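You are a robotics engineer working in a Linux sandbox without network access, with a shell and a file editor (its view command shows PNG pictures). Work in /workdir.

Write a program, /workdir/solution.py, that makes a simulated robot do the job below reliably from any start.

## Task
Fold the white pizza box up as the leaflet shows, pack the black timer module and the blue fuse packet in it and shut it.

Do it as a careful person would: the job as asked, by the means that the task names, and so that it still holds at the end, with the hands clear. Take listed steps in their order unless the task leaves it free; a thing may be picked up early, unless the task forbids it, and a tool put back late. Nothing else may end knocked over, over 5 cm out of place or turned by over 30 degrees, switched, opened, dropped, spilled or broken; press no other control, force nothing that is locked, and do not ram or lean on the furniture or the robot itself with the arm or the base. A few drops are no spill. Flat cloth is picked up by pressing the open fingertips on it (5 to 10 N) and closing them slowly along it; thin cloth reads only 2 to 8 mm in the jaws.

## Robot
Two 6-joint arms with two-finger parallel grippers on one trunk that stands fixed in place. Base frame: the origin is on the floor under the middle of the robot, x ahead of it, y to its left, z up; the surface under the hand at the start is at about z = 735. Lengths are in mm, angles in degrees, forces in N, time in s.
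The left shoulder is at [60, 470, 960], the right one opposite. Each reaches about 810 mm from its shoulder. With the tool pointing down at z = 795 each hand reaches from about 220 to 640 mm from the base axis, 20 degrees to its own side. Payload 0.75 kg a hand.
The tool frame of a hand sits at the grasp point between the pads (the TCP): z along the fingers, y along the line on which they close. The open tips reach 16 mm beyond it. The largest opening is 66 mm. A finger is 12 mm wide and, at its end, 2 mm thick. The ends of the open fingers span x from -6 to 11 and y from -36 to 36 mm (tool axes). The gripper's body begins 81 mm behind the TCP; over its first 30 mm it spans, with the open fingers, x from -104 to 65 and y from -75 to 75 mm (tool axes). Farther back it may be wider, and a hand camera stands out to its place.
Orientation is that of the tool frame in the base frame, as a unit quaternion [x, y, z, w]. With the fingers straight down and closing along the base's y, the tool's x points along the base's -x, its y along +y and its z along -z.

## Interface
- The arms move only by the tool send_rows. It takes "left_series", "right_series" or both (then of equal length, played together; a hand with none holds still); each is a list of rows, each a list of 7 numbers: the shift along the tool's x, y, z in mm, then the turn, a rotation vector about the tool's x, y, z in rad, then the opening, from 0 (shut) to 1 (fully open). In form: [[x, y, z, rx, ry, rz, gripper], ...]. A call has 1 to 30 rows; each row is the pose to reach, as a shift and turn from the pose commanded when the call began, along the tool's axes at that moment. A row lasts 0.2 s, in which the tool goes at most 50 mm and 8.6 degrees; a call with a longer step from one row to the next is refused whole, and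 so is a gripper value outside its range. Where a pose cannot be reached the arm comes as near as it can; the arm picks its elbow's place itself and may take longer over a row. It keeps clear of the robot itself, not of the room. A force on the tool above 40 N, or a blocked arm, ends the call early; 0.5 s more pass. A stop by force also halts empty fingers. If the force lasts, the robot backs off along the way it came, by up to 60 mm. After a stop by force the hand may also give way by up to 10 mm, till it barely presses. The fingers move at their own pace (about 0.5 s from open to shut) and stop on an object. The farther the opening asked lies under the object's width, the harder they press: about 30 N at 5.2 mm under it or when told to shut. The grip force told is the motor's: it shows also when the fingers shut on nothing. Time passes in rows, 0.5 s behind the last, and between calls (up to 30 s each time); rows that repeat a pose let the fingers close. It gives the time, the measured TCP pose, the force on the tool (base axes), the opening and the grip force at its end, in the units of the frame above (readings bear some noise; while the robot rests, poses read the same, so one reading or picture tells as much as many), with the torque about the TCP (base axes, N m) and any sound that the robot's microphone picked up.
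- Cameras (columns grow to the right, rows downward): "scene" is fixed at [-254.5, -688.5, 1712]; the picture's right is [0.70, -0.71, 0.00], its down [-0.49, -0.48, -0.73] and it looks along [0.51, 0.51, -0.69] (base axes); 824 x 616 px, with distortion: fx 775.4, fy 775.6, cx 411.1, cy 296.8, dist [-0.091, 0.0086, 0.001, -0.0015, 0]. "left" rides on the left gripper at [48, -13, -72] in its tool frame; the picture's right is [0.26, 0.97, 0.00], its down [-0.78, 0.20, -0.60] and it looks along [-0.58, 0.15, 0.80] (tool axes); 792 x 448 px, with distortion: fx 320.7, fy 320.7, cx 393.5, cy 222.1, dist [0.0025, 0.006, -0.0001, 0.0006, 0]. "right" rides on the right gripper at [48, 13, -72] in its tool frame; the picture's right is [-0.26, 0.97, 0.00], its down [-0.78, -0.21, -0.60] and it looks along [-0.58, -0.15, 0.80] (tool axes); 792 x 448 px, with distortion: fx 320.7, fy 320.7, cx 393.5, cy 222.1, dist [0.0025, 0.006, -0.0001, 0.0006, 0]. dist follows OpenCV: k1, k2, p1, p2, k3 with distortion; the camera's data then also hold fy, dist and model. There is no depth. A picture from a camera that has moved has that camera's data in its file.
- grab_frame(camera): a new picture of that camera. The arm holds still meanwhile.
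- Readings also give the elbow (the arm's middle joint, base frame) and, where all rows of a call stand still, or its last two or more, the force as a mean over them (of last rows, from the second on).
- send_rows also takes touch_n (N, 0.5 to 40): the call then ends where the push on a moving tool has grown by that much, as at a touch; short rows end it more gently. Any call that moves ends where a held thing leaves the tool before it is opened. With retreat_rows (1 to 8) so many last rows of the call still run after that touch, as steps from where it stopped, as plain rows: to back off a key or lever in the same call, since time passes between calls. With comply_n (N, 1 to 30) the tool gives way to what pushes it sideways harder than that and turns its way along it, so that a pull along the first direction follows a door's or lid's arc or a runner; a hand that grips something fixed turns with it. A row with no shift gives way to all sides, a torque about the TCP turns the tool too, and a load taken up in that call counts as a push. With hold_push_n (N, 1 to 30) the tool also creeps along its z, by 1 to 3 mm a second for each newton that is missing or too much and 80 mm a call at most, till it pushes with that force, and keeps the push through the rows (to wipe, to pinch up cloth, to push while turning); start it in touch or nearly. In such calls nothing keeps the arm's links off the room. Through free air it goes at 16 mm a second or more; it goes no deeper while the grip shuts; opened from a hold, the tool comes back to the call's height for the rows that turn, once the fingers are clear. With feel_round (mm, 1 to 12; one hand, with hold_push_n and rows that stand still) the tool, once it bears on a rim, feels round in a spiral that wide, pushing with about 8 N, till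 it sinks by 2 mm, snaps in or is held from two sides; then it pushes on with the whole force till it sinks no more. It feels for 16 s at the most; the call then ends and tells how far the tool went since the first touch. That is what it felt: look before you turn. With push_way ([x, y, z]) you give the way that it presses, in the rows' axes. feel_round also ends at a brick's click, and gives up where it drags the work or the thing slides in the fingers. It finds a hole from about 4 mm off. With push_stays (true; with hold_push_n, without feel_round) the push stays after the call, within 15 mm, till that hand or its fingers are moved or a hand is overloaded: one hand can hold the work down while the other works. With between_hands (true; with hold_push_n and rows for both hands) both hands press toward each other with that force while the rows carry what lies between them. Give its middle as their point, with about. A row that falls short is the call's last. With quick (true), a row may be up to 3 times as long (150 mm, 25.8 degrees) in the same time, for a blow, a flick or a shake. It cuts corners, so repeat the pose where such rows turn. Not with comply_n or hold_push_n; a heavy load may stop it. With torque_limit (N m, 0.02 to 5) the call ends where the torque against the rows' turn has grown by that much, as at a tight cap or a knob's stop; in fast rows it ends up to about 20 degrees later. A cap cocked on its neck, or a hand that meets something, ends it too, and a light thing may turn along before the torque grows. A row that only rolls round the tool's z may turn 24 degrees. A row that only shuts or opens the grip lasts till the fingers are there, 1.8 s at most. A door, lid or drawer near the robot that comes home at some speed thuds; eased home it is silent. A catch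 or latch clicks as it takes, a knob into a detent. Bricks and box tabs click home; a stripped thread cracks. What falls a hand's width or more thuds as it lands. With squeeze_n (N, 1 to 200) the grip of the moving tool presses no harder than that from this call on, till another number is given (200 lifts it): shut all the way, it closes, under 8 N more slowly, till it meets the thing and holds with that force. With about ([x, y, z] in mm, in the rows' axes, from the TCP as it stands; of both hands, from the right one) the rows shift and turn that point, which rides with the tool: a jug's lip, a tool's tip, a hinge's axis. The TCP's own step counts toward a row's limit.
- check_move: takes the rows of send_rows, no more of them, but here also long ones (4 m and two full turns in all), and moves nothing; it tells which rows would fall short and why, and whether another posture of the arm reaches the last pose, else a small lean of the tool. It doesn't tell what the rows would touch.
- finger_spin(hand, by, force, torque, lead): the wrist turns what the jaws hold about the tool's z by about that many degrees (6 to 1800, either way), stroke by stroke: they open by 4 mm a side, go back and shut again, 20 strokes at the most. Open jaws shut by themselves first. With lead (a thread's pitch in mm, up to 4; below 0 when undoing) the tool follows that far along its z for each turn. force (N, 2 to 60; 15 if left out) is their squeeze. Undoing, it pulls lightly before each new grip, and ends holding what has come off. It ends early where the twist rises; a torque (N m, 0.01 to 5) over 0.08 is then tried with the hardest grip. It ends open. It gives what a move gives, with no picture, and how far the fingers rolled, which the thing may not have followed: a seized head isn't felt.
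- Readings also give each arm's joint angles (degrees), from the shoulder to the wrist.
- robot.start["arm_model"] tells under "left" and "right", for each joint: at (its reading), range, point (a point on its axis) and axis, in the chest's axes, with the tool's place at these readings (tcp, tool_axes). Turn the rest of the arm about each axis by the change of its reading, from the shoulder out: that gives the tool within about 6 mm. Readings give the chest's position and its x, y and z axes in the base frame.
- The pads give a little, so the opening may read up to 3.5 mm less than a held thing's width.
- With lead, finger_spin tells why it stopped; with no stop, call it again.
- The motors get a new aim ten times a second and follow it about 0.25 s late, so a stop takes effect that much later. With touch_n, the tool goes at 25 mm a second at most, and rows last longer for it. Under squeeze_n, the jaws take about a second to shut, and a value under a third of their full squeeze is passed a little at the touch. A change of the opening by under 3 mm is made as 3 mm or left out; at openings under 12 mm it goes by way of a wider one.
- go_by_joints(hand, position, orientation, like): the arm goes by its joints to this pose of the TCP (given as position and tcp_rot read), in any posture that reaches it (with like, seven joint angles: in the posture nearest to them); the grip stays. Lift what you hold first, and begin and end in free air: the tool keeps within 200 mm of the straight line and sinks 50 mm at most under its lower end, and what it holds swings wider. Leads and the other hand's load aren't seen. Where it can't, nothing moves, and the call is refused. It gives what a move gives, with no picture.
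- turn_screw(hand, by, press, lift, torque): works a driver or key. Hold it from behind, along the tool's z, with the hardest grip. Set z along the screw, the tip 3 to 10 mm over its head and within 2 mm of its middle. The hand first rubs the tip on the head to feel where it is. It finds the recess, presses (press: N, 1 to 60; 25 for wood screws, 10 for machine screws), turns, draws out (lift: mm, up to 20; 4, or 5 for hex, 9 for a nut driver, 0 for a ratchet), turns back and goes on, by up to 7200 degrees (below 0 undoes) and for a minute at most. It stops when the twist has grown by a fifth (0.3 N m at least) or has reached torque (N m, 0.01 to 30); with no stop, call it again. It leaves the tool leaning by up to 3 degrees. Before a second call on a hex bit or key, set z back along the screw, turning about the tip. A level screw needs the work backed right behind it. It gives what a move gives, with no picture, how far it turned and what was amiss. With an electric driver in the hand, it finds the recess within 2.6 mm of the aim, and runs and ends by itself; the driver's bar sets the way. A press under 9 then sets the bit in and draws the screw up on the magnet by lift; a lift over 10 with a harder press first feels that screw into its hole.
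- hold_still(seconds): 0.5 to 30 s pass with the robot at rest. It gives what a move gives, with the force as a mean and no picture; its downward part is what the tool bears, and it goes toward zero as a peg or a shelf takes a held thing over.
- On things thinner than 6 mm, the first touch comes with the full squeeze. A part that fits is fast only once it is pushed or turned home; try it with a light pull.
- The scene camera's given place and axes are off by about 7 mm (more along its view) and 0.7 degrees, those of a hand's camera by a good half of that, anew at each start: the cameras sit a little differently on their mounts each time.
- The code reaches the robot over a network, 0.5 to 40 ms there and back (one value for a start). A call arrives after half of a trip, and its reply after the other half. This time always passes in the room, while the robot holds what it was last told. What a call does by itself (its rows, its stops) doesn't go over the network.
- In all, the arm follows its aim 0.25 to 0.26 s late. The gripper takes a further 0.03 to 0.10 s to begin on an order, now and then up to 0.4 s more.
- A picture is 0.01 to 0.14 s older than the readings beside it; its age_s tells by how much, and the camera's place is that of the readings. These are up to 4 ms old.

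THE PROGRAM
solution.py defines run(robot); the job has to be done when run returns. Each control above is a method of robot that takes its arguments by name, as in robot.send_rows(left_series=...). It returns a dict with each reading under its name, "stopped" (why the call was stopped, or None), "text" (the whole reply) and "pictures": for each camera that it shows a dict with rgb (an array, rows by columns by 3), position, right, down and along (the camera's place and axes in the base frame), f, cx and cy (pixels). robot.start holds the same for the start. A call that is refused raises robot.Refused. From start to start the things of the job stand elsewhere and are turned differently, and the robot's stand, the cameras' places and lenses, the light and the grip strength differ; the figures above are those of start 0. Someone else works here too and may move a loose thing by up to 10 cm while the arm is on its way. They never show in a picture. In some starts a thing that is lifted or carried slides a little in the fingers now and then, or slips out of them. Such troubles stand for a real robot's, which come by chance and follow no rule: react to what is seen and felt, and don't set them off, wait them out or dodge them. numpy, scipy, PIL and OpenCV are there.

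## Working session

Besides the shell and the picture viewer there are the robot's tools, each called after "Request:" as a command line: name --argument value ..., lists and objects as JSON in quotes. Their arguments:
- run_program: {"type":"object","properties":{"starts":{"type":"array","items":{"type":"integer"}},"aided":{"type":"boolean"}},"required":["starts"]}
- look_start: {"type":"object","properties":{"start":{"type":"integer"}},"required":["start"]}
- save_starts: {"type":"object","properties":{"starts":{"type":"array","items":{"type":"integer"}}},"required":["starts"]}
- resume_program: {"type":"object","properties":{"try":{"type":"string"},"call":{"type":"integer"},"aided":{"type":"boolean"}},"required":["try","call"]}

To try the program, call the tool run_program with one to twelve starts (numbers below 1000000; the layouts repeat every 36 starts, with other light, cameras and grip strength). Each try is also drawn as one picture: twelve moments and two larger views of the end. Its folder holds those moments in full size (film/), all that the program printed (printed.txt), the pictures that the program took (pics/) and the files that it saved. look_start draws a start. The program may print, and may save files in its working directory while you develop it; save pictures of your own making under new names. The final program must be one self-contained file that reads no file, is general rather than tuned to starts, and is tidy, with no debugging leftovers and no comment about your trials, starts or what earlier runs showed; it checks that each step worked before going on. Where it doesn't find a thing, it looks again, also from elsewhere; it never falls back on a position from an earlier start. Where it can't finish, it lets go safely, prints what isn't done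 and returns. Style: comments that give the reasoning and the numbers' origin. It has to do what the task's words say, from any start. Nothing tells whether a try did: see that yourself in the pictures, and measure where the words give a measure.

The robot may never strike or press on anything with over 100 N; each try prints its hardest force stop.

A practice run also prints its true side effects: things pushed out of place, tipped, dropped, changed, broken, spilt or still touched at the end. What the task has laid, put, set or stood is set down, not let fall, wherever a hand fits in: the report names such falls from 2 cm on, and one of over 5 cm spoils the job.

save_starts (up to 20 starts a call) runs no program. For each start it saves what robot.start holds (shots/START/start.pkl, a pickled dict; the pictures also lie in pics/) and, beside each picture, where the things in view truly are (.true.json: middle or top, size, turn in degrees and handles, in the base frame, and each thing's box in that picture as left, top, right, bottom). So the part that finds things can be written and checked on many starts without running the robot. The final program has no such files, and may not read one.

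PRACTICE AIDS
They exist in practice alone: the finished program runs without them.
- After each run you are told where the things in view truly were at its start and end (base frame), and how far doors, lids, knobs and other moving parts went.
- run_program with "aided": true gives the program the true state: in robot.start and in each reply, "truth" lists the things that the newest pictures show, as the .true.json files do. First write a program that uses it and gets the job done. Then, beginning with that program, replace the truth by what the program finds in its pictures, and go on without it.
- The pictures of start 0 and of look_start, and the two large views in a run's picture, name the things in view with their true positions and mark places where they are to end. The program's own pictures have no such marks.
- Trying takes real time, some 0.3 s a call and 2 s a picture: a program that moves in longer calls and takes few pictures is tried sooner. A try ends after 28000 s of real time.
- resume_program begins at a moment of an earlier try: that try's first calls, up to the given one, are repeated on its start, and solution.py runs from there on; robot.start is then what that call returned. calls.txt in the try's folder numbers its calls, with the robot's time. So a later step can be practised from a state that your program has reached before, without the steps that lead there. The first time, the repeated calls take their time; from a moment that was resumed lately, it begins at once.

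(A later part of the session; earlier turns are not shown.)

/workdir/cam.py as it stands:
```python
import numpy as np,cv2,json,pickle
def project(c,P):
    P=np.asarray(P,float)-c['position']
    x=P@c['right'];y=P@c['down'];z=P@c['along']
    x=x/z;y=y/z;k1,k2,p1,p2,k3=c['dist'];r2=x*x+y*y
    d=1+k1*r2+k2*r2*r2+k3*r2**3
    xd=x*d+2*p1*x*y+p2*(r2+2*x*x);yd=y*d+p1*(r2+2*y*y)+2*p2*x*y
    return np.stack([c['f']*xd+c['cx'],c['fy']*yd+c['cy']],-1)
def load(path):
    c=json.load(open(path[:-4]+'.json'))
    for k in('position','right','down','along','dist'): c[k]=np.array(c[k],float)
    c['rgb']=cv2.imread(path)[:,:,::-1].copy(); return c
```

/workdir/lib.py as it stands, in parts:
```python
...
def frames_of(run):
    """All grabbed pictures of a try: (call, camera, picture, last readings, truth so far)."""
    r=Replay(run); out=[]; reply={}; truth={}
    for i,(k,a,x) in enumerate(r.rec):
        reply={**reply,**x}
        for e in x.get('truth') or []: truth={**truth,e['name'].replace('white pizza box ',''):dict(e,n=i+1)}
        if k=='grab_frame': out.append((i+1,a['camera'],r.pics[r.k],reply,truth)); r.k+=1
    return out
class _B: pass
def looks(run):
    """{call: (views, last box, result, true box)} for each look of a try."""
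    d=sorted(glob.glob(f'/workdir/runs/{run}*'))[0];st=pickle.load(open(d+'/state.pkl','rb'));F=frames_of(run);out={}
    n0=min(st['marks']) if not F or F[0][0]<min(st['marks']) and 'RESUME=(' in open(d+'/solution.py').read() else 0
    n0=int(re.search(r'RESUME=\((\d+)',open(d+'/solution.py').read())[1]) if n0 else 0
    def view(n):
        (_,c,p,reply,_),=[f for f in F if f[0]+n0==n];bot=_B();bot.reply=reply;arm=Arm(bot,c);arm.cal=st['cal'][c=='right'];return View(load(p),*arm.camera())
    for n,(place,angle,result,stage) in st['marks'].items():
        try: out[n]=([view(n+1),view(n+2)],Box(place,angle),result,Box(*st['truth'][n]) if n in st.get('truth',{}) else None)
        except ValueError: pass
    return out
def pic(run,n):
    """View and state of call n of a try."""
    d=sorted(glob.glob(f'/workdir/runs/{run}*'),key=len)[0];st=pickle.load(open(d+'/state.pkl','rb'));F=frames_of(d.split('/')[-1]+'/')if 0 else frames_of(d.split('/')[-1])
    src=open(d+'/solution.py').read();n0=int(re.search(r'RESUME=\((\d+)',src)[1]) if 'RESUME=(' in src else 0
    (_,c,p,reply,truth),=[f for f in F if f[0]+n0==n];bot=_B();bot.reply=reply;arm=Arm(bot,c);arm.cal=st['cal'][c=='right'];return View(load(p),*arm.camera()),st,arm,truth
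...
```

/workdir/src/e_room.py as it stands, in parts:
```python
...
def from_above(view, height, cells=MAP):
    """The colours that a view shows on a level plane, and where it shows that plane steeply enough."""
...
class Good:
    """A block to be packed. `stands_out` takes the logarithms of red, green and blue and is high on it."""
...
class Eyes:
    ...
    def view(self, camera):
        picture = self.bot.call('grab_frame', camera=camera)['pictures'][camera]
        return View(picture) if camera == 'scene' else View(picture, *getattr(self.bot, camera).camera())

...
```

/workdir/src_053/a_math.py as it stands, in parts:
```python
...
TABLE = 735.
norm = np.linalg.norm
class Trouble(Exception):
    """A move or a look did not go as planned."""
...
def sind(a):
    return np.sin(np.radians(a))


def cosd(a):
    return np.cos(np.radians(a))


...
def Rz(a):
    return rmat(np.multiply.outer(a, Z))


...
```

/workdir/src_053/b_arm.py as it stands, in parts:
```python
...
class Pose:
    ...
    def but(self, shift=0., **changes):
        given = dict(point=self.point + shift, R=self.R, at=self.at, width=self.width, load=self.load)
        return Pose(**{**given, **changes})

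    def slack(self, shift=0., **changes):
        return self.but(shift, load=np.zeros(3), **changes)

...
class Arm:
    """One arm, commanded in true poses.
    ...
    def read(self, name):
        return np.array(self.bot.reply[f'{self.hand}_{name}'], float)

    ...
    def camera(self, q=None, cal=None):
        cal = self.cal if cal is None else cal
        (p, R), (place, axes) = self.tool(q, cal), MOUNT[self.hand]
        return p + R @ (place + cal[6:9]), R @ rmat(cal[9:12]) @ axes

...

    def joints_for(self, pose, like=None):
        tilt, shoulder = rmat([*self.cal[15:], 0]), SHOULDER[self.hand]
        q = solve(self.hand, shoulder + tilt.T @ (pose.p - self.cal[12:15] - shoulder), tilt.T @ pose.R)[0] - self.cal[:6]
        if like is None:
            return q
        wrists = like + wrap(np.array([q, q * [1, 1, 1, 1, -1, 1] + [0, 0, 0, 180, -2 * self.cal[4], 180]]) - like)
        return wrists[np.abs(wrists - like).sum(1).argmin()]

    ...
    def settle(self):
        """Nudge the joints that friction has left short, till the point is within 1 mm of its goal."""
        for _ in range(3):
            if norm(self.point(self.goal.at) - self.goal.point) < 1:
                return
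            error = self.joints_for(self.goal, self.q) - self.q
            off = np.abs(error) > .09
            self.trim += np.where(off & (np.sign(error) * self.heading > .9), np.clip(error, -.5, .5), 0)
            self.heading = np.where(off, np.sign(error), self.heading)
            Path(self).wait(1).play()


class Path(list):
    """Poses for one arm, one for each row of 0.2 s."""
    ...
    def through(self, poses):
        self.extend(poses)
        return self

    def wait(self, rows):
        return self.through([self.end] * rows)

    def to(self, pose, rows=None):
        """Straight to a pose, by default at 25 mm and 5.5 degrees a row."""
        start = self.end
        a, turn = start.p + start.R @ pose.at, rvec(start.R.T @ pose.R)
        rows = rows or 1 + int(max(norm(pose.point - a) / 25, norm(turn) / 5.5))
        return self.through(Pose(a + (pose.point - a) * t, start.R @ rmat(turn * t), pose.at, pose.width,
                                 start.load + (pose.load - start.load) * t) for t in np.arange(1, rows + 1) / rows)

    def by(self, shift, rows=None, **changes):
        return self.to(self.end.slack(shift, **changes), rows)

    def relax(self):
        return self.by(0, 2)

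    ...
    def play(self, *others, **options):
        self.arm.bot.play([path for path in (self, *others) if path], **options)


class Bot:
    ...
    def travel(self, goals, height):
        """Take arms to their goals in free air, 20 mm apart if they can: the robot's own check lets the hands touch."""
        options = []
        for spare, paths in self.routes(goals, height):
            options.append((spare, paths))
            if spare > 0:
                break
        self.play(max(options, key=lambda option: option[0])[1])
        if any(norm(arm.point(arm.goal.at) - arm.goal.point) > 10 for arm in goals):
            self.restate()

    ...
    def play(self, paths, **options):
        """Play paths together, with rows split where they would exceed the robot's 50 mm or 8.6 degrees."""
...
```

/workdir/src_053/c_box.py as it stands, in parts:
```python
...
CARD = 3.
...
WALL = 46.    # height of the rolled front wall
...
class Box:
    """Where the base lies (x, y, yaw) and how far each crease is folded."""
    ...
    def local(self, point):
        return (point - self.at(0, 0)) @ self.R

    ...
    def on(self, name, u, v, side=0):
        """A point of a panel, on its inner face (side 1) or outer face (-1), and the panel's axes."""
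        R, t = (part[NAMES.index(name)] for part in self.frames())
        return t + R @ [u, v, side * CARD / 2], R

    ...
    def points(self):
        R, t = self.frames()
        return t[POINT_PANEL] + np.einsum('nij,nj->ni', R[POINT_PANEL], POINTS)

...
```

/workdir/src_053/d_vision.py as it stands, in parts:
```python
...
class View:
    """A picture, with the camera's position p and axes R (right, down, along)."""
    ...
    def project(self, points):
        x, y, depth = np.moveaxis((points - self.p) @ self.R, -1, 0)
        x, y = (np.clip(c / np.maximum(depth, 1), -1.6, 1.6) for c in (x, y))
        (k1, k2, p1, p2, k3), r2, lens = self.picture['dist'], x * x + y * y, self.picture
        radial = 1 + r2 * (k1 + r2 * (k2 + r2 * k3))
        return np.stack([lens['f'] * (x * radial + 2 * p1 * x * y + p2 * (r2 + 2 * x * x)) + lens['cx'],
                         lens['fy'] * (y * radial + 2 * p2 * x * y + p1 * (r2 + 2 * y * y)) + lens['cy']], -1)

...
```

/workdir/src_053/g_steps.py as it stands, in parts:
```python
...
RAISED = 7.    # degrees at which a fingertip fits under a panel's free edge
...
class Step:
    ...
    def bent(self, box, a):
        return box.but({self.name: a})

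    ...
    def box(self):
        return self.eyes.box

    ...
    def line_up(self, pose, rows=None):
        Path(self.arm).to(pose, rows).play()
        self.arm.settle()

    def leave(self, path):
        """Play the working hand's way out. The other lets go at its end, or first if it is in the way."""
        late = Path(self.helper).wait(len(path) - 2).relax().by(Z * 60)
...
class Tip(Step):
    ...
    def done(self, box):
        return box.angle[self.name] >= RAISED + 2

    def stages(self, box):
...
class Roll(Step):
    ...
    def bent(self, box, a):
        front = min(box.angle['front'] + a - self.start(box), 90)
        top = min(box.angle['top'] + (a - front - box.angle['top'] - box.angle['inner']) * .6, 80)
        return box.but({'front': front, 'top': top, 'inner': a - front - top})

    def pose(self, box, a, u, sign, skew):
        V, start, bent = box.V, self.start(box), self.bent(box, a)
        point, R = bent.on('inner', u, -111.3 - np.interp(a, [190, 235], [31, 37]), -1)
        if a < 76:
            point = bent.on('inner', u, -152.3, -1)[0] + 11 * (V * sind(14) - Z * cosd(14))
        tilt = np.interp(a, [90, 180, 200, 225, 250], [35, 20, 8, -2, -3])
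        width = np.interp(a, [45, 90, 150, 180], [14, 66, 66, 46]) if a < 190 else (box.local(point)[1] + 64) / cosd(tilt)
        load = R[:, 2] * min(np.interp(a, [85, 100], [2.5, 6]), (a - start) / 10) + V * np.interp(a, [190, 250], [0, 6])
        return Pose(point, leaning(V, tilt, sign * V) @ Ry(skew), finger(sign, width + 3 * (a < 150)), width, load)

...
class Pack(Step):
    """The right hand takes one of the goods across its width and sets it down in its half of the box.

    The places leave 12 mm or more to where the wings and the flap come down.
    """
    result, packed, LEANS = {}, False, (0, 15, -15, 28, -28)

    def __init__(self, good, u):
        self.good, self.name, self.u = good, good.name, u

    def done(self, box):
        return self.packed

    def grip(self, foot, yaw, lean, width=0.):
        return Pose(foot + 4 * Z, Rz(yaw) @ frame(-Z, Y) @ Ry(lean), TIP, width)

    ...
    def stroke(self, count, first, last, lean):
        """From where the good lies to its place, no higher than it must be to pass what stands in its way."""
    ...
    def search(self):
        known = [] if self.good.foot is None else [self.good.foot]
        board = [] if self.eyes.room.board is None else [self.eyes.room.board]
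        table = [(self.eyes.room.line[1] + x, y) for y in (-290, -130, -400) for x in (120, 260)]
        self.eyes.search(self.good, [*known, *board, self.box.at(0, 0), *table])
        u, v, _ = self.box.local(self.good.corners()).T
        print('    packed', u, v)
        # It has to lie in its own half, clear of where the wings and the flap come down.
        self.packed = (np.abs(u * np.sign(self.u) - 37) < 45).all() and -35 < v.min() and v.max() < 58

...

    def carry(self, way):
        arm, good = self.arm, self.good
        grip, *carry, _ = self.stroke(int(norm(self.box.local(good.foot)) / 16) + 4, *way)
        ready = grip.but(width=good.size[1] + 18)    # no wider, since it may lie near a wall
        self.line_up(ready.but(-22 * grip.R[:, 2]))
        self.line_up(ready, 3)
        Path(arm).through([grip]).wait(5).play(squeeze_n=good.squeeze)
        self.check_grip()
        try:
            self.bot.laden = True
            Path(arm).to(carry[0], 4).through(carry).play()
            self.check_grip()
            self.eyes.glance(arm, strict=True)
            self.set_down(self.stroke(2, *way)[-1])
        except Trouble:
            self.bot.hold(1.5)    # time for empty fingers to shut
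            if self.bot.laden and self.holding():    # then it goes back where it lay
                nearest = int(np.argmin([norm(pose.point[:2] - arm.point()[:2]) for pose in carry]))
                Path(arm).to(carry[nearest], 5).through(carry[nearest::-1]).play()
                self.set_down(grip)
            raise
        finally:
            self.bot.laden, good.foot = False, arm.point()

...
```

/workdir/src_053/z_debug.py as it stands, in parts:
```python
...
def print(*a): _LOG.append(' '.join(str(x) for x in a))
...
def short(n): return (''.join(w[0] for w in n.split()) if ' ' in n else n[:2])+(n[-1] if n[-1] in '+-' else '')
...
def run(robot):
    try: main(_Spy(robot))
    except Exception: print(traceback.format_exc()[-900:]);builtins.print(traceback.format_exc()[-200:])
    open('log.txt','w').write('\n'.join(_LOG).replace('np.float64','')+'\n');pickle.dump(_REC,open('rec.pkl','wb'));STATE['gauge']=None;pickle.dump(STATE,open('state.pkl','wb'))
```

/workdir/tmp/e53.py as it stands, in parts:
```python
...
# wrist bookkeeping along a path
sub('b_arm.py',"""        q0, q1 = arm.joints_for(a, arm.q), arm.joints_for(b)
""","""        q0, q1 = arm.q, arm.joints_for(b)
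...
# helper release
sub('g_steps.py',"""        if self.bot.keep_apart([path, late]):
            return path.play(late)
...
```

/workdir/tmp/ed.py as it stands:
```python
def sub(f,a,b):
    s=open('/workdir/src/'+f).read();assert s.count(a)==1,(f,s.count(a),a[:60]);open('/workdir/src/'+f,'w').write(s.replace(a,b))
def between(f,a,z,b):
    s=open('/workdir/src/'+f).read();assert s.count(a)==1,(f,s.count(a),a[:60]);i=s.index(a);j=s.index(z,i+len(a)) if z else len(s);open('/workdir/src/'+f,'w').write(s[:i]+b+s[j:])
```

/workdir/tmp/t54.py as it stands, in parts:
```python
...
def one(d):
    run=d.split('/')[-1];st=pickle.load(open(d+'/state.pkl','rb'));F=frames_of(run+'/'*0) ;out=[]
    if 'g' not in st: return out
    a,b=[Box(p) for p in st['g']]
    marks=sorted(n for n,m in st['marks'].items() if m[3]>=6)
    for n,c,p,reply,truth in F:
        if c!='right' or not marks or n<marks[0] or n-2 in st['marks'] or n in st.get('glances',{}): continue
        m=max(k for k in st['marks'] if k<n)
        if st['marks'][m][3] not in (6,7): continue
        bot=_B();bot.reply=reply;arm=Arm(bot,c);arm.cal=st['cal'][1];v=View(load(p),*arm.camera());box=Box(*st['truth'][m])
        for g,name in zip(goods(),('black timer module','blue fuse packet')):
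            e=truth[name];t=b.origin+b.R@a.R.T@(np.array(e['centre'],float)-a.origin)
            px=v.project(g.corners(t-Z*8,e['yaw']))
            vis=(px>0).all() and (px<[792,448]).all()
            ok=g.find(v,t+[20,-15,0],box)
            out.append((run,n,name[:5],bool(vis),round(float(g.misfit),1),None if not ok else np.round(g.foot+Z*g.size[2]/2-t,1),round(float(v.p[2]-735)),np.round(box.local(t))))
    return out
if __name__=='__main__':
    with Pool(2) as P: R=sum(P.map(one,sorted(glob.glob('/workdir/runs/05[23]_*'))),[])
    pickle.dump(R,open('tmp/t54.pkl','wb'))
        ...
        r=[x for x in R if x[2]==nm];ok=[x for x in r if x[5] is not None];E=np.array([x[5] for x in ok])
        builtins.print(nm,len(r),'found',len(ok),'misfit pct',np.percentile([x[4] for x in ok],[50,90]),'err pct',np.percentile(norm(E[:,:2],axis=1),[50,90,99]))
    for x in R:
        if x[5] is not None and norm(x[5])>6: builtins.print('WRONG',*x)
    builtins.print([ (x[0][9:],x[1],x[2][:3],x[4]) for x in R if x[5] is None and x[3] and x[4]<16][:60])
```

View /workdir/tmp/o.png

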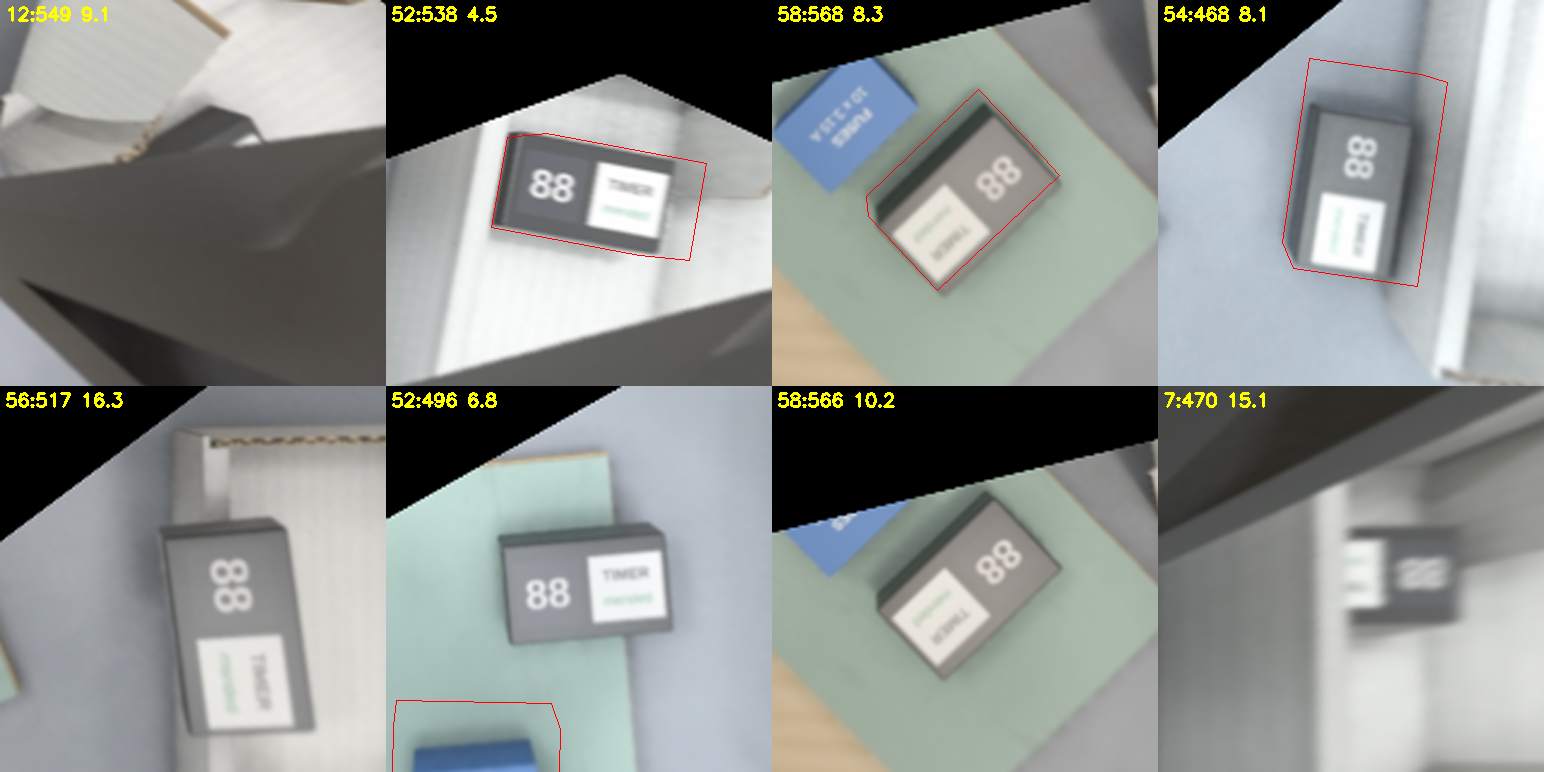

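```bash
cd /workdir; cat > tmp/t56.py <<'E'
from lib import *
R=pickle.load(open('tmp/t54.pkl','rb'));ims=[]
G=np.stack(np.meshgrid(np.arange(-45,45.1,.25),np.arange(-30,30.1,.25)),-1)
for nm,name,h in(('black','black timer module',8.5),('blue ','blue fuse packet',8)):
  rows=[x for x in R if x[2]==nm and x[5] is not None and x[6]<175 and x[7][2]>15 and norm(x[5])<5 and x[0]<'053'][:8:2]
  for x in rows:
    v,st,arm,truth=pic(x[0],x[1]);A,B=[Box(p) for p in st['g']];e=truth[name];t=B.origin+B.R@A.R.T@(np.array(e['centre'],float)-A.origin);yaw=e['yaw']+B.place[2]-A.place[2]
    col=from_above(v,9+2*h,t[:2]+G@Rz(yaw)[:2,:2].T)[0];ims.append(np.uint8(col)[...,::-1]);print(x[:2],e.get('size'),e['yaw'])
    if nm=='black':
        g=col.mean(2);m=np.uint8(g>(g.max()+np.median(g[60:180,60:300]))/2);m[:30]=0;m[-30:]=0;m[:,:40]=0;m[:,-40:]=0
        c=max(cv2.findContours(m,0,1)[0],key=cv2.contourArea);r=cv2.minAreaRect(c);print('   label',np.array(r[0])/4-[45,30],np.array(r[1])/4,r[2])
cv2.imwrite('tmp/o.png',np.vstack([np.hstack(ims[i:i+4]) for i in (0,4)]))
E
./py tmp/t56.py; python3 - <<'E'
import json,glob
S=set()
for f in glob.glob('/workdir/shots/*/pics/*.true.json'):
    d=json.load(open(f));L=d if isinstance(d,list) else [x for v in d.values() if isinstance(v,list) for x in v]
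    for e in L:
        if isinstance(e,dict) and any(k in e.get('name','') for k in('timer','fuse','board')): S.add((e['name'],tuple(e.get('size',()))))
print(S)
E
```

```text
('052_start10', 435) [66.0, 40.0, 17.0] -32.0
   label [15.9 -1. ] [25.5 28.2] 90.0
('052_start10', 435) [50.0, 34.0, 16.0] -32.0
('052_start12', 551) [50.0, 34.0, 16.0] 135.0
('052_start14', 477) [50.0, 34.0, 16.0] 169.0
('052_start28', 507) [50.0, 34.0, 16.0] 6.0
{('blue fuse packet', (50.0, 34.0, 16.0)), ('black timer module', (66.0, 40.0, 17.0)), ('small goods board', (140.0, 200.0, 9.0))}Traceback (most recent call last):
  File "/workdir/tmp/t56.py", line 12, in <module>
    cv2.imwrite('tmp/o.png',np.vstack([np.hstack(ims[i:i+4]) for i in (0,4)]))
                            ~~~~~~~~~^^^^^^^^^^^^^^^^^^^^^^^^^^^^^^^^^^^^^^^^
    return _nx.concatenate(arrs, 0, dtype=dtype, casting=casting)
           ~~~~~~~~~~~~~~~^^^^^^^^^^^^^^^^^^^^^^^^^^^^^^^^^^^^^^^
ValueError: all the input array dimensions except for the concatenation axis must match exactly, but along dimension 1, the array at index 0 has size 1444 and the array at index 1 has size 361
```

```bash
cd /workdir; sed -i "s/ and x\[6\]<175 and x\[7\]\[2\]>15 and norm(x\[5\])<5 and x\[0\]<'053'\]\[:8:2\]/ and x[6]<190 and x[7][2]>16 and norm(x[5])<5][:16:4]/" tmp/t56.py; ./py tmp/t56.py
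```

```text
('052_start10', 435) [66.0, 40.0, 17.0] -32.0
   label [15.9 -1. ] [25.5 28.2] 90.0
('052_start14', 452) [66.0, 40.0, 17.0] 169.0
   label [15.4  0. ] [25.5 28.2] 90.0
('052_start7', 442) [66.0, 40.0, 17.0] -84.0
   label [14.4  0.7] [28.2 25.5] 0.0
('053_start55', 522) [66.0, 40.0, 17.0] -96.0
   label [15.7 -1.1] [28.  25.2] 0.0
('052_start10', 435) [50.0, 34.0, 16.0] -32.0
('052_start12', 521) [50.0, 34.0, 16.0] 135.0
('052_start14', 452) [50.0, 34.0, 16.0] 169.0
('052_start28', 485) [50.0, 34.0, 16.0] 6.0
```

View /workdir/tmp/o.png

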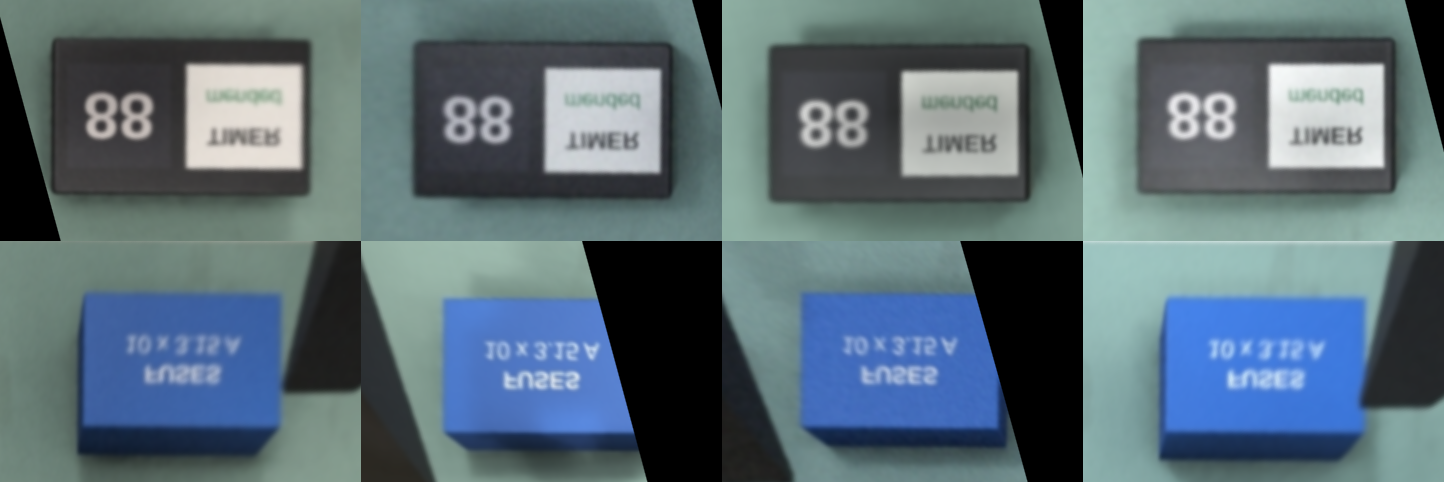

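```bash
cd /workdir; cat > tmp/e55.py <<'E'
from ed import *
between('e_room.py','''class Good:''','''# ---------------------------------------------------------------- looking''','''class Good:
    """A block to be packed. Seen from above at the height `level` over its foot, it shows a `pattern`
    (cells of 1 mm) in the `measure` of red, green and blue."""
    NEARBY = np.stack(np.meshgrid(*[np.arange(-200., 201)] * 2, indexing='ij'), -1)
    # Laid over a picture, this keeps faint likenesses from scoring.
    CHEQUER = .08 * (-1) ** NEARBY.sum(-1)

    def __init__(self, name, size, squeeze, level, measure, pattern):
        self.name, self.size, self.squeeze = name, np.array(size, float), squeeze
        self.level, self.measure, self.pattern = level, measure, cv2.GaussianBlur(np.float32(pattern), (0, 0), 1)
        self.foot = self.yaw = None

    def corners(self):
        return self.foot + np.array(list(product((-.5, .5), (-.5, .5), (0,)))) * self.size @ Rz(self.yaw).T

    def match(self, view, near, floor, yaws):
        """The best correlation with the pattern on one floor, and the foot and the yaw that give it."""
        measure = np.float32(self.measure(*np.moveaxis(from_above(view, floor + self.level, near + self.NEARBY)[0] + 8, -1, 0)))
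        found = []
        for yaw in yaws:
            cells = self.NEARBY @ Rz(yaw)[:2, :2].T
            turned = cv2.remap(measure, np.float32(cells[..., ::-1] + 200), None, cv2.INTER_LINEAR) + self.CHEQUER
            _, score, _, corner = cv2.minMaxLoc(cv2.matchTemplate(np.float32(turned), self.pattern, cv2.TM_CCOEFF_NORMED))
            i, j = np.add(corner[::-1], np.array(self.pattern.shape) // 2)
            found.append((score, *(near + cells[i, j]), TABLE + floor, yaw))
        return max(found)

    def find(self, view, near, box):
        """The pattern's size tells whether the block lies on the table, on the 9 mm board or, after a slip, on a wall."""
        yaws = max(self.match(view, near[:2], floor, range(0, 360, 8)) for floor in (5, WALL))[-1] + np.arange(-6, 7, 1.5)
        score, *foot, yaw = max(self.match(view, near[:2], floor, yaws) for floor in (0, 9, WALL))
        if foot[2] < TABLE + WALL and (np.abs(box.local(foot)[:2]) < [90, 60]).all():
            score, *foot, yaw = self.match(view, near[:2], CARD, yaws)
        print('    find', self.name, round(score, 2), np.array(foot), yaw)
        self.misfit = score * 100
        if score > .7:
            self.foot, self.yaw = np.array(foot), yaw
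        return score > .7


def goods():
    """The timer's top is glossy and may look grey, so it is known by its label and its digits, as measured in
    close pictures. The fuse packet is blue all round; it is a light carton, to be held softly."""
    face = np.zeros((65, 39))
    face[34:63, 7:33], face[8:25, 14:26] = 1, .35
    return [Good('timer module', (66, 40, 17), 10, 17, lambda r, g, b: np.log(r + g + b), face),
            Good('fuse packet', (50, 34, 16), 6, 8, lambda r, g, b: np.clip(np.log(b * b / r / g) / 2, 0, .7),
                 np.pad(np.ones((53, 37)), 6))]


''')
E
(cd tmp; python3 e55.py); sed -i "s/px=v.project(g.corners(t-Z\*8,e\['yaw'\]))/g.foot,g.yaw=t,e['yaw'];px=v.project(g.corners())/; s/np.percentile(\[x\[4\] for x in ok\],\[50,90\])/np.percentile([x[4] for x in ok],[5,20,50])/; s/x\[3\] and x\[4\]<16/x[3] and x[4]>60/" tmp/t54.py; time OMP_NUM_THREADS=1 ./py tmp/t54.py 2>&1 | tail -70 | cut -c1-1500
```

```text
WRONG 053_start56 591 black False 70.6 [ 93.9 -20.1  -0.5] 233 [-30. -58.  55.]
WRONG 053_start56 597 black False 72.9 [106.  -40.8 -46.5] 234 [-30. -58.  55.]
WRONG 053_start56 599 black False 72.3 [ 128.4 -216.9  -37.5] 234 [-30. -58.  55.]
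WRONG 053_start56 607 black True 86.7 [  9.4 -11.5 -37.5] 233 [-30. -58.  55.]
WRONG 053_start56 609 black False 75.4 [32.7  2.2 -0.5] 235 [-30. -58.  55.]
WRONG 053_start56 611 black True 85.2 [ 28.6 -10.2 -37.5] 233 [-30. -58.  55.]
WRONG 053_start56 613 black False 71.5 [ 90.6 -16.2  -0.5] 235 [-30. -58.  55.]
WRONG 053_start56 619 black False 72.8 [103.3 -41.9 -46.5] 233 [-30. -58.  55.]
WRONG 053_start56 621 black False 72.4 [ 132.6 -217.   -46.5] 232 [-30. -58.  55.]
WRONG 053_start56 629 black True 86.7 [ 16.4 -10.4 -37.5] 234 [-30. -58.  55.]
WRONG 053_start56 631 black False 75.7 [32.2  2.6 -0.5] 235 [-30. -58.  55.]
WRONG 053_start56 633 black True 85.6 [ 14.  -49.3  -0.5] 233 [-30. -58.  55.]
WRONG 053_start56 635 black False 71.3 [ 90.8 -17.6  -0.5] 234 [-30. -58.  55.]
WRONG 053_start56 641 black False 72.7 [102.4 -40.8 -46.5] 235 [-30. -58.  55.]
WRONG 053_start56 643 black False 72.4 [ 125.3 -217.1  -37.5] 232 [-30. -58.  55.]
WRONG 053_start57 561 black True 89.3 [-29.7  -1.7   0.5] 163 [-31.   7.  11.]
WRONG 053_start57 610 black False 70.9 [ 11.3 -79.1  43.5] 233 [-30.   6.  11.]
WRONG 053_start57 610 blue  True 90.8 [-3.2 -2.   9. ] 233 [ 92. -80.   8.]
WRONG 053_start57 612 black False 71.5 [  15.2 -197.9   -2.5] 153 [-30.   6.  11.]
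WRONG 053_start57 612 blue  True 85.4 [-4.1  0.5  9. ] 153 [ 92. -80.   8.]
WRONG 053_start57 630 black False 72.3 [-25.6  -1.6   0.5] 235 [-31.   6.  11.]
WRONG 053_start57 630 blue  True 90.7 [-1.4 -1.9  9. ] 235 [ 78. -80.   8.]
WRONG 053_start57 632 black False 71.0 [  40.3 -118.8   -2.5] 174 [-31.   6.  11.]
WRONG 053_start57 650 blue  True 90.8 [-3.2 -2.   9. ] 235 [ 70. -80.   8.]
WRONG 053_start57 652 black False 71.3 [  33.1 -117.1    6.5] 173 [-33.   7.  11.]
WRONG 053_start57 670 blue  True 90.5 [-2.9 -1.6  9. ] 235 [ 71. -80.   8.]
WRONG 053_start57 690 blue  True 90.5 [-2.5 -2.   9. ] 234 [ 72. -80.   8.]
WRONG 053_start58 549 black True 90.1 [ 5.6  1.6 -8.5] 231 [-184.   80.   17.]
WRONG 053_start58 566 black True 89.1 [ 3.4  1.  -8.5] 232 [-174.  101.   17.]
WRONG 053_start58 568 black True 88.7 [ 3.9  1.4 -8.5] 232 [-174.  101.   17.]
WRONG 053_start58 600 black True 73.2 [ -71.7 -107.    43.5] 231 [-34.  13.  11.]
WRONG 053_start58 602 black True 71.7 [-20.3 -72.   -2.5] 160 [-34.  13.  11.]
WRONG 053_start58 621 blue  True 86.1 [  2.   6. -10.] 232 [16. 57. 21.]
WRONG 053_start58 623 black True 73.4 [ -70.5 -107.7   43.5] 232 [-34.  13.  11.]
WRONG 053_start58 623 blue  False 71.1 [  4.9  12.5 -10. ] 232 [16. 57. 21.]
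WRONG 053_start58 627 black True 73.3 [ 19.7 150.1  -2.5] 230 [-34.  13.  11.]
WRONG 053_start58 627 blue  False 73.0 [  6.3   5.1 -10. ] 230 [16. 57. 21.]
WRONG 053_start58 629 black False 73.1 [161.7  63.9  43.5] 231 [-34.  13.  11.]
WRONG 053_start58 631 blue  True 80.9 [  0.2   5.9 -10. ] 231 [16. 57. 21.]
WRONG 053_start58 635 black False 74.3 [114.1  24.3  -2.5] 230 [-34.  13.  11.]
WRONG 053_start58 637 black False 71.6 [  95.5 -216.2   43.5] 231 [-34.  13.  11.]
WRONG 053_start58 645 blue  True 86.2 [  2.5   5.1 -10. ] 231 [16. 57. 21.]
WRONG 053_start58 647 black True 73.4 [ -70.2 -108.7   43.5] 231 [-34.  13.  11.]
WRONG 053_start58 647 blue  False 72.3 [  4.1  11.9 -10. ] 231 [16. 57. 21.]
WRONG 053_start58 651 black True 73.7 [ 16.3 136.2   6.5] 231 [-34.  13.  11.]
WRONG 053_start58 651 blue  False 73.4 [  6.7   7.3 -10. ] 231 [16. 57. 21.]
WRONG 053_start58 653 black False 72.9 [163.7  68.9  43.5] 233 [-34.  13.  11.]
WRONG 053_start58 655 blue  True 80.6 [  0.   7. -10.] 230 [16. 57. 21.]
WRONG 053_start58 657 black True 74.5 [ -76.3 -108.8   43.5] 173 [-34.  13.  11.]
WRONG 053_start58 657 blue  True 93.3 [  3.6  -0.9 -10. ] 173 [16. 57. 21.]
WRONG 053_start58 676 blue  True 90.3 [ 2.9  3.6 -9. ] 232 [14. 56. 20.]
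WRONG 053_start58 678 black True 73.6 [190.3 -10.7   6.5] 173 [-36.  11.  11.]
WRONG 053_start58 678 blue  True 94.4 [ 2.8  0.8 -9. ] 173 [14. 56. 20.]
WRONG 053_start60 474 blue  False 75.8 [ 5.2  1.3 -9. ] 237 [ -33. -282.   17.]
WRONG 053_start60 497 black True 85.7 [-2.6  3.8 -7.5] 184 [  -7. -162.   16.]
WRONG 053_start60 554 black True 76.2 [  4.  -55.7   0.5] 237 [-31.  14.  11.]
WRONG 053_start60 577 black False 72.1 [-39.1  15.9   0.5] 238 [-33.  12.  11.]
WRONG 053_start60 595 black True 76.8 [  47.9 -187.    43.5] 188 [-29.  13.  11.]
WRONG 053_start61 606 black True 89.5 [ 0.9  4.1 -8.5] 233 [   8. -183.   17.]
WRONG 053_start61 608 black True 91.6 [-2.9  1.4 -8.5] 181 [   8. -183.   17.]
WRONG 053_start61 630 black True 90.2 [ 0.9  1.1 -6.5] 235 [   0. -163.   15.]
WRONG 053_start61 632 blue  True 78.1 [-28.9  37.9  37. ] 153 [  71. -226.   17.]
WRONG 053_start61 636 black True 90.3 [ 1.3  1.2 -6.5] 233 [   0. -163.   15.]
WRONG 053_start61 665 blue  True 78.0 [-27.8   5.4  37. ] 235 [ 113. -272.   17.]
WRONG 053_start61 669 black True 90.6 [-3.4  2.8 -6.5] 154 [  36. -200.   15.]
WRONG 053_start61 725 black False 74.2 [ 64.  -25.5  43.5] 235 [-31.   6.  11.]
WRONG 053_start61 727 black False 73.2 [221.6 -99.8   6.5] 180 [-31.   6.  11.]
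WRONG 053_start61 740 black False 74.1 [-0.8 74.9 43.5] 235 [-31.   6.  11.]
WRONG 053_start61 756 black True 78.7 [  82.  -127.3   -2.5] 189 [-30.   6.  11.]
[('2', 596, 'blu', 61.1)]
real	4m42.909s
user	7m5.374s
sys	0m20.559s
```

```bash
cd /workdir; cat > tmp/e56.py <<'E'
from ed import *
between('e_room.py','''class Good:''','''# ---------------------------------------------------------------- looking''','''def detail(image):
    """What is left of a picture in cells of 1 mm without its broad shading."""
    return cv2.GaussianBlur(np.float32(image), (0, 0), 1.2) - cv2.GaussianBlur(np.float32(image), (0, 0), 4)


class Good:
    """A block to be packed. Seen from above at the height `level` over its foot, it shows a `pattern`
    in the `measure` of red, green and blue."""
    NEARBY = np.stack(np.meshgrid(*[np.arange(-190., 191)] * 2, indexing='ij'), -1)
    CHEQUER = .02 * (-1) ** NEARBY.sum(-1)    # laid over a picture, it keeps faint likenesses from scoring

    def __init__(self, name, size, squeeze, level, measure, pattern):
        self.name, self.size, self.squeeze = name, np.array(size, float), squeeze
        self.level, self.measure, self.pattern = level, measure, detail(pattern)
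        self.foot = self.yaw = None

    def corners(self):
        return self.foot + np.array(list(product((-.5, .5), (-.5, .5), (0,)))) * self.size @ Rz(self.yaw).T

    def match(self, view, near, floor, yaws):
        """The best correlation with the pattern on one floor, and the foot and the yaw that give it."""
        colour = from_above(view, floor + self.level, near + self.NEARBY)[0]
        measure, found = detail(self.measure(*np.moveaxis(colour + 8, -1, 0))), []
        for yaw in yaws:
            cells = self.NEARBY @ Rz(yaw)[:2, :2].T
            turned = cv2.remap(measure, np.float32(cells[..., ::-1] + 190), None, cv2.INTER_LINEAR) + self.CHEQUER
            _, score, _, corner = cv2.minMaxLoc(cv2.matchTemplate(np.float32(turned), self.pattern, cv2.TM_CCOEFF_NORMED))
            i, j = np.add(corner[::-1], np.array(self.pattern.shape) // 2)
            found.append((score, *(near + cells[i, j]), TABLE + floor, yaw))
        return max(found)

    def find(self, view, near, box):
        """It lies on the box's floor, on the 9 mm board if there is green around it, or on the table.
        One that has slipped from the fingers may also lie on a wall, where it looks larger."""
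        score, *foot, yaw = max(self.match(view, near[:2], floor, range(0, 360, 8)) for floor in (5, WALL))
        red, green, blue = np.moveaxis(from_above(view, 9, foot[:2] + Rz(np.arange(0, 360, 5))[None, :, :2, 0] * 42)[0], -1, 0)
        beyond = (np.abs(box.local(foot)[:2]) - [90, 60]).max()
        floor = CARD if beyond < 0 else 9. * (np.mean(green * green > 1.15 * red * blue) > .15)
        score, *foot, yaw = max(self.match(view, near[:2], h, yaw + np.arange(-6, 7, 1.5)) for h in (floor, WALL)[:1 + (abs(beyond) < 30)])
        print('    find', self.name, round(score, 2), np.array(foot), yaw)
        self.misfit = score * 100
        if score > .5:
            self.foot, self.yaw = np.array(foot), yaw
        return score > .5


def goods():
    """The timer's top is glossy and may look grey, so it is known by its label and its digits, as measured in
    close pictures. The fuse packet is blue all round; it is a light carton, to be held softly."""
    face = np.zeros((65, 39))
    face[34:63, 7:33], face[8:25, 14:26] = 1, .4
    return [Good('timer module', (66, 40, 17), 10, 17, lambda r, g, b: np.sqrt((r + g + b) / 300), face),
            Good('fuse packet', (50, 34, 16), 6, 8, lambda r, g, b: np.clip(np.log(b * b / r / g) / 2, 0, .6),
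                 np.pad(np.ones((53, 37)), 8))]


''')
E
(cd tmp; python3 e56.py); cat > tmp/t57.py <<'E'
from lib import *
import lib;from lib import _B
lib.print=lambda *a:None
from multiprocessing import Pool
cv2.setNumThreads(1)
def one(d):
    run=d.split('/')[-1];st=pickle.load(open(d+'/state.pkl','rb'));F=frames_of(run) ;out=[];seen=set()
    if 'g' not in st: return out
    a,b=[Box(p) for p in st['g']]
    marks=sorted(n for n,m in st['marks'].items() if m[3]>=6)
    for n,c,p,reply,truth in F:
        if c!='right' or not marks or n<marks[0] or n-2 in st['marks'] or n in st.get('glances',{}): continue
        m=max(k for k in st['marks'] if k<n)
        if st['marks'][m][3] not in (6,7): continue
        bot=_B();bot.reply=reply;arm=Arm(bot,c);arm.cal=st['cal'][1];box=Box(*st['truth'][m]);v=None
        for g,name in zip(goods(),('black timer module','blue fuse packet')):
            e=truth[name];t=b.origin+b.R@a.R.T@(np.array(e['centre'],float)-a.origin)
            key=(name,*np.round(arm.camera()[0]/25),*np.round(t/15))
            if key in seen: continue
            seen.add(key);v=v or View(load(p),*arm.camera());g.foot,g.yaw=t,e['yaw'];px=v.project(g.corners())
            c0=v.project(t);aimed=(px>0).all() and abs(c0[0]-396)<90 and c0[1]<170
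            if not aimed and n%3: continue
            ok=g.find(v,t+[20,-15,0],box)
            out.append((run[9:],n,name[:3],bool(aimed),round(float(g.misfit)),None if not ok else np.round(g.foot+Z*g.size[2]/2-t),round(float(v.p[2]-735)),np.round(box.local(t))))
    return out
if __name__=='__main__':
    with Pool(2) as P: R=sum(P.map(one,sorted(glob.glob('/workdir/runs/05[23]_*')),1),[])
    pickle.dump(R,open('tmp/t57.pkl','wb'))
    for nm in('bla','blu'):
        r=[x for x in R if x[2]==nm];ok=[x for x in r if x[3] and x[5] is not None and norm(x[5])<15];E=np.array([x[5] for x in ok])
        print(nm,'aimed',sum(x[3] for x in r),'right',len(ok),'score pct',np.percentile([x[4] for x in ok],[0,5,20,50]),'err',np.percentile(norm(E[:,:2],axis=1),[50,90,100]),'floor wrong',[(x[0],x[1],x[5][2]) for x in ok if abs(x[5][2])>4])
        print(' low',[(x[0],x[1],x[4]) for x in ok if x[4]<72])
        print(' false',sorted([(x[4],x[0],x[1]) for x in r if x[5] is not None and norm(x[5])>=15])[::-1][:12])
        print(' missed',[(x[0],x[1],x[4]) for x in r if x[3] and (x[5] is None or norm(x[5])>=15)])
E
time OMP_NUM_THREADS=1 ./py tmp/t57.py 2>&1 | sed 's/np.float64//g' | tail -20 | cut -c1-900
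```

```text
bla aimed 78 right 62 score pct [69. 74. 80. 84.] err [1.  2.2 4. ] floor wrong [('61', 632, (-6.0)), ('61', 665, (-6.0))]
 low [('61', 632, 69)]
 false [(86, '56', 497), (82, '61', 608), (82, '57', 558), (81, '61', 630), (81, '57', 552), (80, '61', 669), (80, '14', 469), (79, '61', 628), (79, '3', 478), (78, '61', 606), (78, '54', 556), (78, '54', 546)]
 missed [('14', 469, 80), ('2', 536, 75), ('3', 478, 79), ('51', 529, 46), ('51', 551, 46), ('51', 553, 49), ('51', 573, 47), ('52', 597, 57), ('54', 556, 78), ('56', 497, 86), ('57', 552, 81), ('60', 595, 55), ('61', 608, 82), ('61', 628, 79), ('61', 669, 80), ('61', 756, 54)]
blu aimed 81 right 63 score pct [56.  58.1 66.4 72. ] err [2.  4.5 7.1] floor wrong [('57', 581, (-5.0)), ('57', 583, (-5.0)), ('58', 621, (-10.0)), ('58', 657, (-10.0)), ('58', 676, (-9.0))]
 low [('10', 459, 69), ('11', 393, 68), ('12', 519, 58), ('12', 551, 68), ('13', 507, 67), ('14', 450, 59), ('14', 477, 67), ('2', 544, 69), ('2', 565, 68), ('28', 507, 69), ('28', 526, 70), ('3', 457, 63), ('3', 486, 67), ('7', 470, 68), ('8', 524, 58), ('8', 554, 68), ('8', 571, 67), ('52', 476, 58), ('52', 561, 71), ('55', 571, 67), ('57', 533, 62), ('57', 561, 66), ('57', 581, 60), ('57', 583, 59), ('57', 612, 67), ('58', 602, 67), ('58', 621, 63), ('60', 554, 67), ('61', 581, 56), ('61', 604, 65), ('61', 667, 64)]
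 false []
 missed [('10', 486, 20), ('10', 498, 16), ('11', 455, 29), ('11', 469, 28), ('13', 542, 29), ('13', 556, 9), ('14', 512, 38), ('14', 524, 30), ('2', 581, 28), ('2', 596, 28), ('28', 541, 26), ('28', 555, 31), ('3', 515, 25), ('3', 527, 22), ('7', 506, 24), ('7', 524, 23), ('8', 587, 10), ('8', 604, 9)]
real	1m23.673s
user	2m12.933s
sys	0m3.519s
```

```bash
cd /workdir; cat > tmp/e57.py <<'E'
from ed import *
sub('e_room.py','''        score, *foot, yaw = max(self.match(view, near[:2], h, yaw + np.arange(-6, 7, 1.5)) for h in (floor, WALL)[:1 + (abs(beyond) < 30)])
''','''        yaws = yaw + np.add.outer(range(0, 360, 90), range(-6, 7, 2)).ravel()    # the label is nearly square
        score, *foot, yaw = max(self.match(view, near[:2], h, yaws) for h in (floor, WALL)[:1 + (abs(beyond) < 45)])
''')
sub('e_room.py',"cv2.GaussianBlur(np.float32(image), (0, 0), 1.2) - cv2.GaussianBlur(np.float32(image), (0, 0), 4)","cv2.GaussianBlur(np.float32(image), (0, 0), 1.5) - cv2.GaussianBlur(np.float32(image), (0, 0), 6)")
sub('e_room.py',"= 1, .4\n","= 1, .55\n")
E
(cd tmp; python3 e57.py); sed -i "s/if st\['marks'\]\[m\]\[3\] not in (6,7): continue/if st['marks'][m][3] not in (6,7) or reply['right_grip_width']<55 or reply['left_position'][1]<300: continue/" tmp/t57.py; time OMP_NUM_THREADS=1 ./py tmp/t57.py 2>&1 | sed 's/np.float64//g' | tail -20 | cut -c1-600
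```

```text
bla aimed 75 right 71 score pct [77. 79. 85. 88.] err [1.  2.2 5. ] floor wrong [('61', 632, (-6.0)), ('61', 665, (-6.0)), ('61', 669, (-6.0))]
 low []
 false [(80, '57', 561), (72, '56', 519), (61, '13', 507), (58, '52', 540), (57, '58', 627), (57, '57', 612), (56, '54', 474), (56, '51', 573), (56, '51', 553), (55, '58', 600), (55, '51', 531), (54, '7', 468)]
 missed [('51', 529, 54), ('51', 551, 52), ('51', 553, 56), ('51', 573, 56)]
blu aimed 63 right 63 score pct [66. 75. 77. 84.] err [2.  3.  6.3] floor wrong [('57', 581, (-5.0)), ('58', 621, (-10.0)), ('58', 657, (-10.0)), ('58', 676, (-9.0))]
 low [('12', 519, 70), ('52', 476, 66)]
 false [(51, '58', 627)]
 missed []
real	1m19.114s
user	2m17.774s
sys	0m3.246s
```

```bash
cd /workdir; cat > tmp/e58.py <<'E'
from ed import *
sub('e_room.py','''        self.misfit = score * 100
        if score > .5:
            self.foot, self.yaw = np.array(foot), yaw
        return score > .5
''','''        if score > .65:    # other things score up to 0.6
            self.foot, self.yaw = np.array(foot), yaw
        return score > .65
''')
sub('b_arm.py','''        """Nudge the joints that friction has left short, till the point is within 1 mm of its goal."""
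        for _ in range(3):
            if norm(self.point(self.goal.at) - self.goal.point) < 1:
                return
''','''        """Nudge the joints that friction has left short, till the point is within 1 mm of its goal.
        More than 12 N is not friction but something in the way."""
        for _ in range(3):
            if self.short() < 1 or norm(self.read('ft_force')) > 12:
                return
''')
sub('b_arm.py','''    def joints_for(self, pose, like=None):''','''    def short(self):
        return norm(self.point(self.goal.at) - self.goal.point)

    def joints_for(self, pose, like=None):''')
sub('b_arm.py',"if any(norm(arm.point(arm.goal.at) - arm.goal.point) > 10 for arm in goals):","if any(arm.short() > 10 for arm in goals):")
sub('g_steps.py','''        Path(self.arm).to(pose, rows).play()
        self.arm.settle()
''','''        Path(self.arm).to(pose, rows).play()
        self.arm.settle()
        if self.arm.short() > 8:
            raise Trouble('something is in the way of the fingers')
''')
sub('g_steps.py','''            point = bent.on('inner', u, -152.3, -1)[0] + 11 * (V * sind(14) - Z * cosd(14))
''','''            # The outer finger lies 10 mm lower than the inner one and has to stay off the table.
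            point = bent.on('inner', u, -152.3, -1)[0]
            point += np.clip(point[2] - TABLE - 12.5, 0, 11) * (V * sind(14) - Z * cosd(14))
''')
sub('g_steps.py','''        return box.angle[self.name] >= RAISED + 2
''','''        return box.angle[self.name] >= (12 if self.name == 'front' else 9)    # two fingers go under the front wall
''')
between('g_steps.py','''    def carry(self, way):''','''        Path(arm).through([grip]).wait(5)''','''    def drag_clear(self, grip):
        """If a wall leaves no room for a finger, drag the good 30 mm off it by its top."""
        half = self.good.size[1] / 2
        x, y, z = ((self.box.points() - grip.point) @ grip.R).T
        y = y[(np.abs(x) < 14) & (np.abs(y) < half + 17) & (np.abs(z + 32) < 28)]
        if len(y):
            way, top = -np.sign(y.mean()) * grip.R[:, 1], grip.but((self.good.size[2] - 4) * Z, load=-5 * Z)
            path = Path(self.arm).to(top.slack(20 * Z), 4).wait(2).to(top.slack(5 * Z), 2).to(top, 3)
            path.to(top.but(way * (half + 30 - np.abs(y).min()), load=3 * way - 5 * Z), 8).relax().by(50 * Z).play()
            raise Trouble(f'the {self.name} lay against a wall')

    def carry(self, way):
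        arm, good = self.arm, self.good
        grip, *carry, _ = self.stroke(int(norm(self.box.local(good.foot)) / 16) + 4, *way)
        self.drag_clear(grip)
        ready, foot = grip.but(width=good.size[1] + 18), good.foot    # no wider, since it may lie near a wall
        self.line_up(ready.but(-22 * grip.R[:, 2]))
        # It may have been moved while the hand came down. As with the box, a second alarm in a row is ignored.
        there = good.find(self.eyes.view('right'), foot, self.box) and norm(good.foot - foot) < 10
        self.alarmed = not there and not self.alarmed
        if self.alarmed:
            raise Trouble(f'the {self.name} is no longer where it was')
        self.line_up(ready, 3)
''')
sub('g_steps.py',"result, packed, LEANS = {}, False, (0, 15, -15, 28, -28)","result, packed, alarmed, LEANS = {}, False, False, (0, 15, -15, 28, -28)")
sub('g_steps.py','''        u, v, _ = self.box.local(self.good.corners()).T
''','''        u, v, h = self.box.local(self.good.corners()).T
''')
sub('g_steps.py',"and -35 < v.min() and v.max() < 58","and -35 < v.min() and v.max() < 58 and h.max() < 10")
E
(cd tmp; python3 e58.py); cat >> src/z_debug.py <<'E'
_settle=Arm.settle
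def settle(self):
    _settle(self)
    if self.short()>3 or norm(self.read('ft_force'))>12: print('    short',_N[0],round(self.short(),1),self.read('ft_force'))
Arm.settle=settle
E
python3 - <<'E'
import pickle,glob,re,numpy as np
for d in sorted(glob.glob('/workdir/runs/053_*'))[:4]:
    rec=pickle.load(open(d+'/rec.pkl','rb'));o=[]
    for i,(k,kw,r) in enumerate(rec):
        if kw.get('squeeze_n') in (6,16):
            h='left' if 'left_series' in kw else 'right'
            o.append((kw['squeeze_n'],[rec[j][2].get(h+'_grip_width') for j in range(i,i+3)]))
    print(d[-7:],o[:9])
E
```

```text
start51 [(6, [2.6, 2.6, 2.6]), (16, [2.2, 2.2, 28.2]), (16, [18.9, 18.4, 18.3]), (16, [2.2, 2.1, 28.1]), (16, [8.6, 8.6, 8.6]), (16, [2.1, 2.1, 28.1]), (16, [2.1, 2.2, 28.2]), (6, [2.6, 2.6, 2.6]), (6, [2.6, 2.6, 2.6])]
start52 [(6, [2.7, 2.7, 2.7]), (16, [2.2, 2.2, 28.1]), (16, [17.4, 16.5, 8.7]), (16, [2.2, 2.2, 28.1]), (16, [2.2, 2.2, 28.1]), (6, [2.5, 2.7, 2.7]), (16, [2.2, 2.2, 28.1]), (6, [2.7, 2.7, 2.7]), (6, [2.5, 5.5, 5.5])]
start54 [(16, [2.0, 2.0, 28.2]), (6, [2.4, 2.4, 2.4]), (16, [2.0, 2.0, 28.2]), (16, [8.5, 8.5, 8.5]), (16, [2.0, 2.0, 28.2]), (6, [2.4, 0.0, 0.0]), (6, [2.4, 2.4, 2.4]), (16, [2.0, 2.0, 28.2]), (6, [2.4, 2.4, 2.4])]
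start55 [(6, [2.5, 2.5, 2.5]), (16, [2.1, 2.1, 28.1]), (16, [2.1, 2.1, 28.1]), (16, [8.4, 8.4, 8.4]), (16, [2.1, 2.1, 2.1]), (16, [2.1, 2.1, 28.1]), (6, [2.5, 2.5, 2.5]), (16, [2.1, 2.1, 28.1]), (16, [2.1, 2.1, 2.1])]
```

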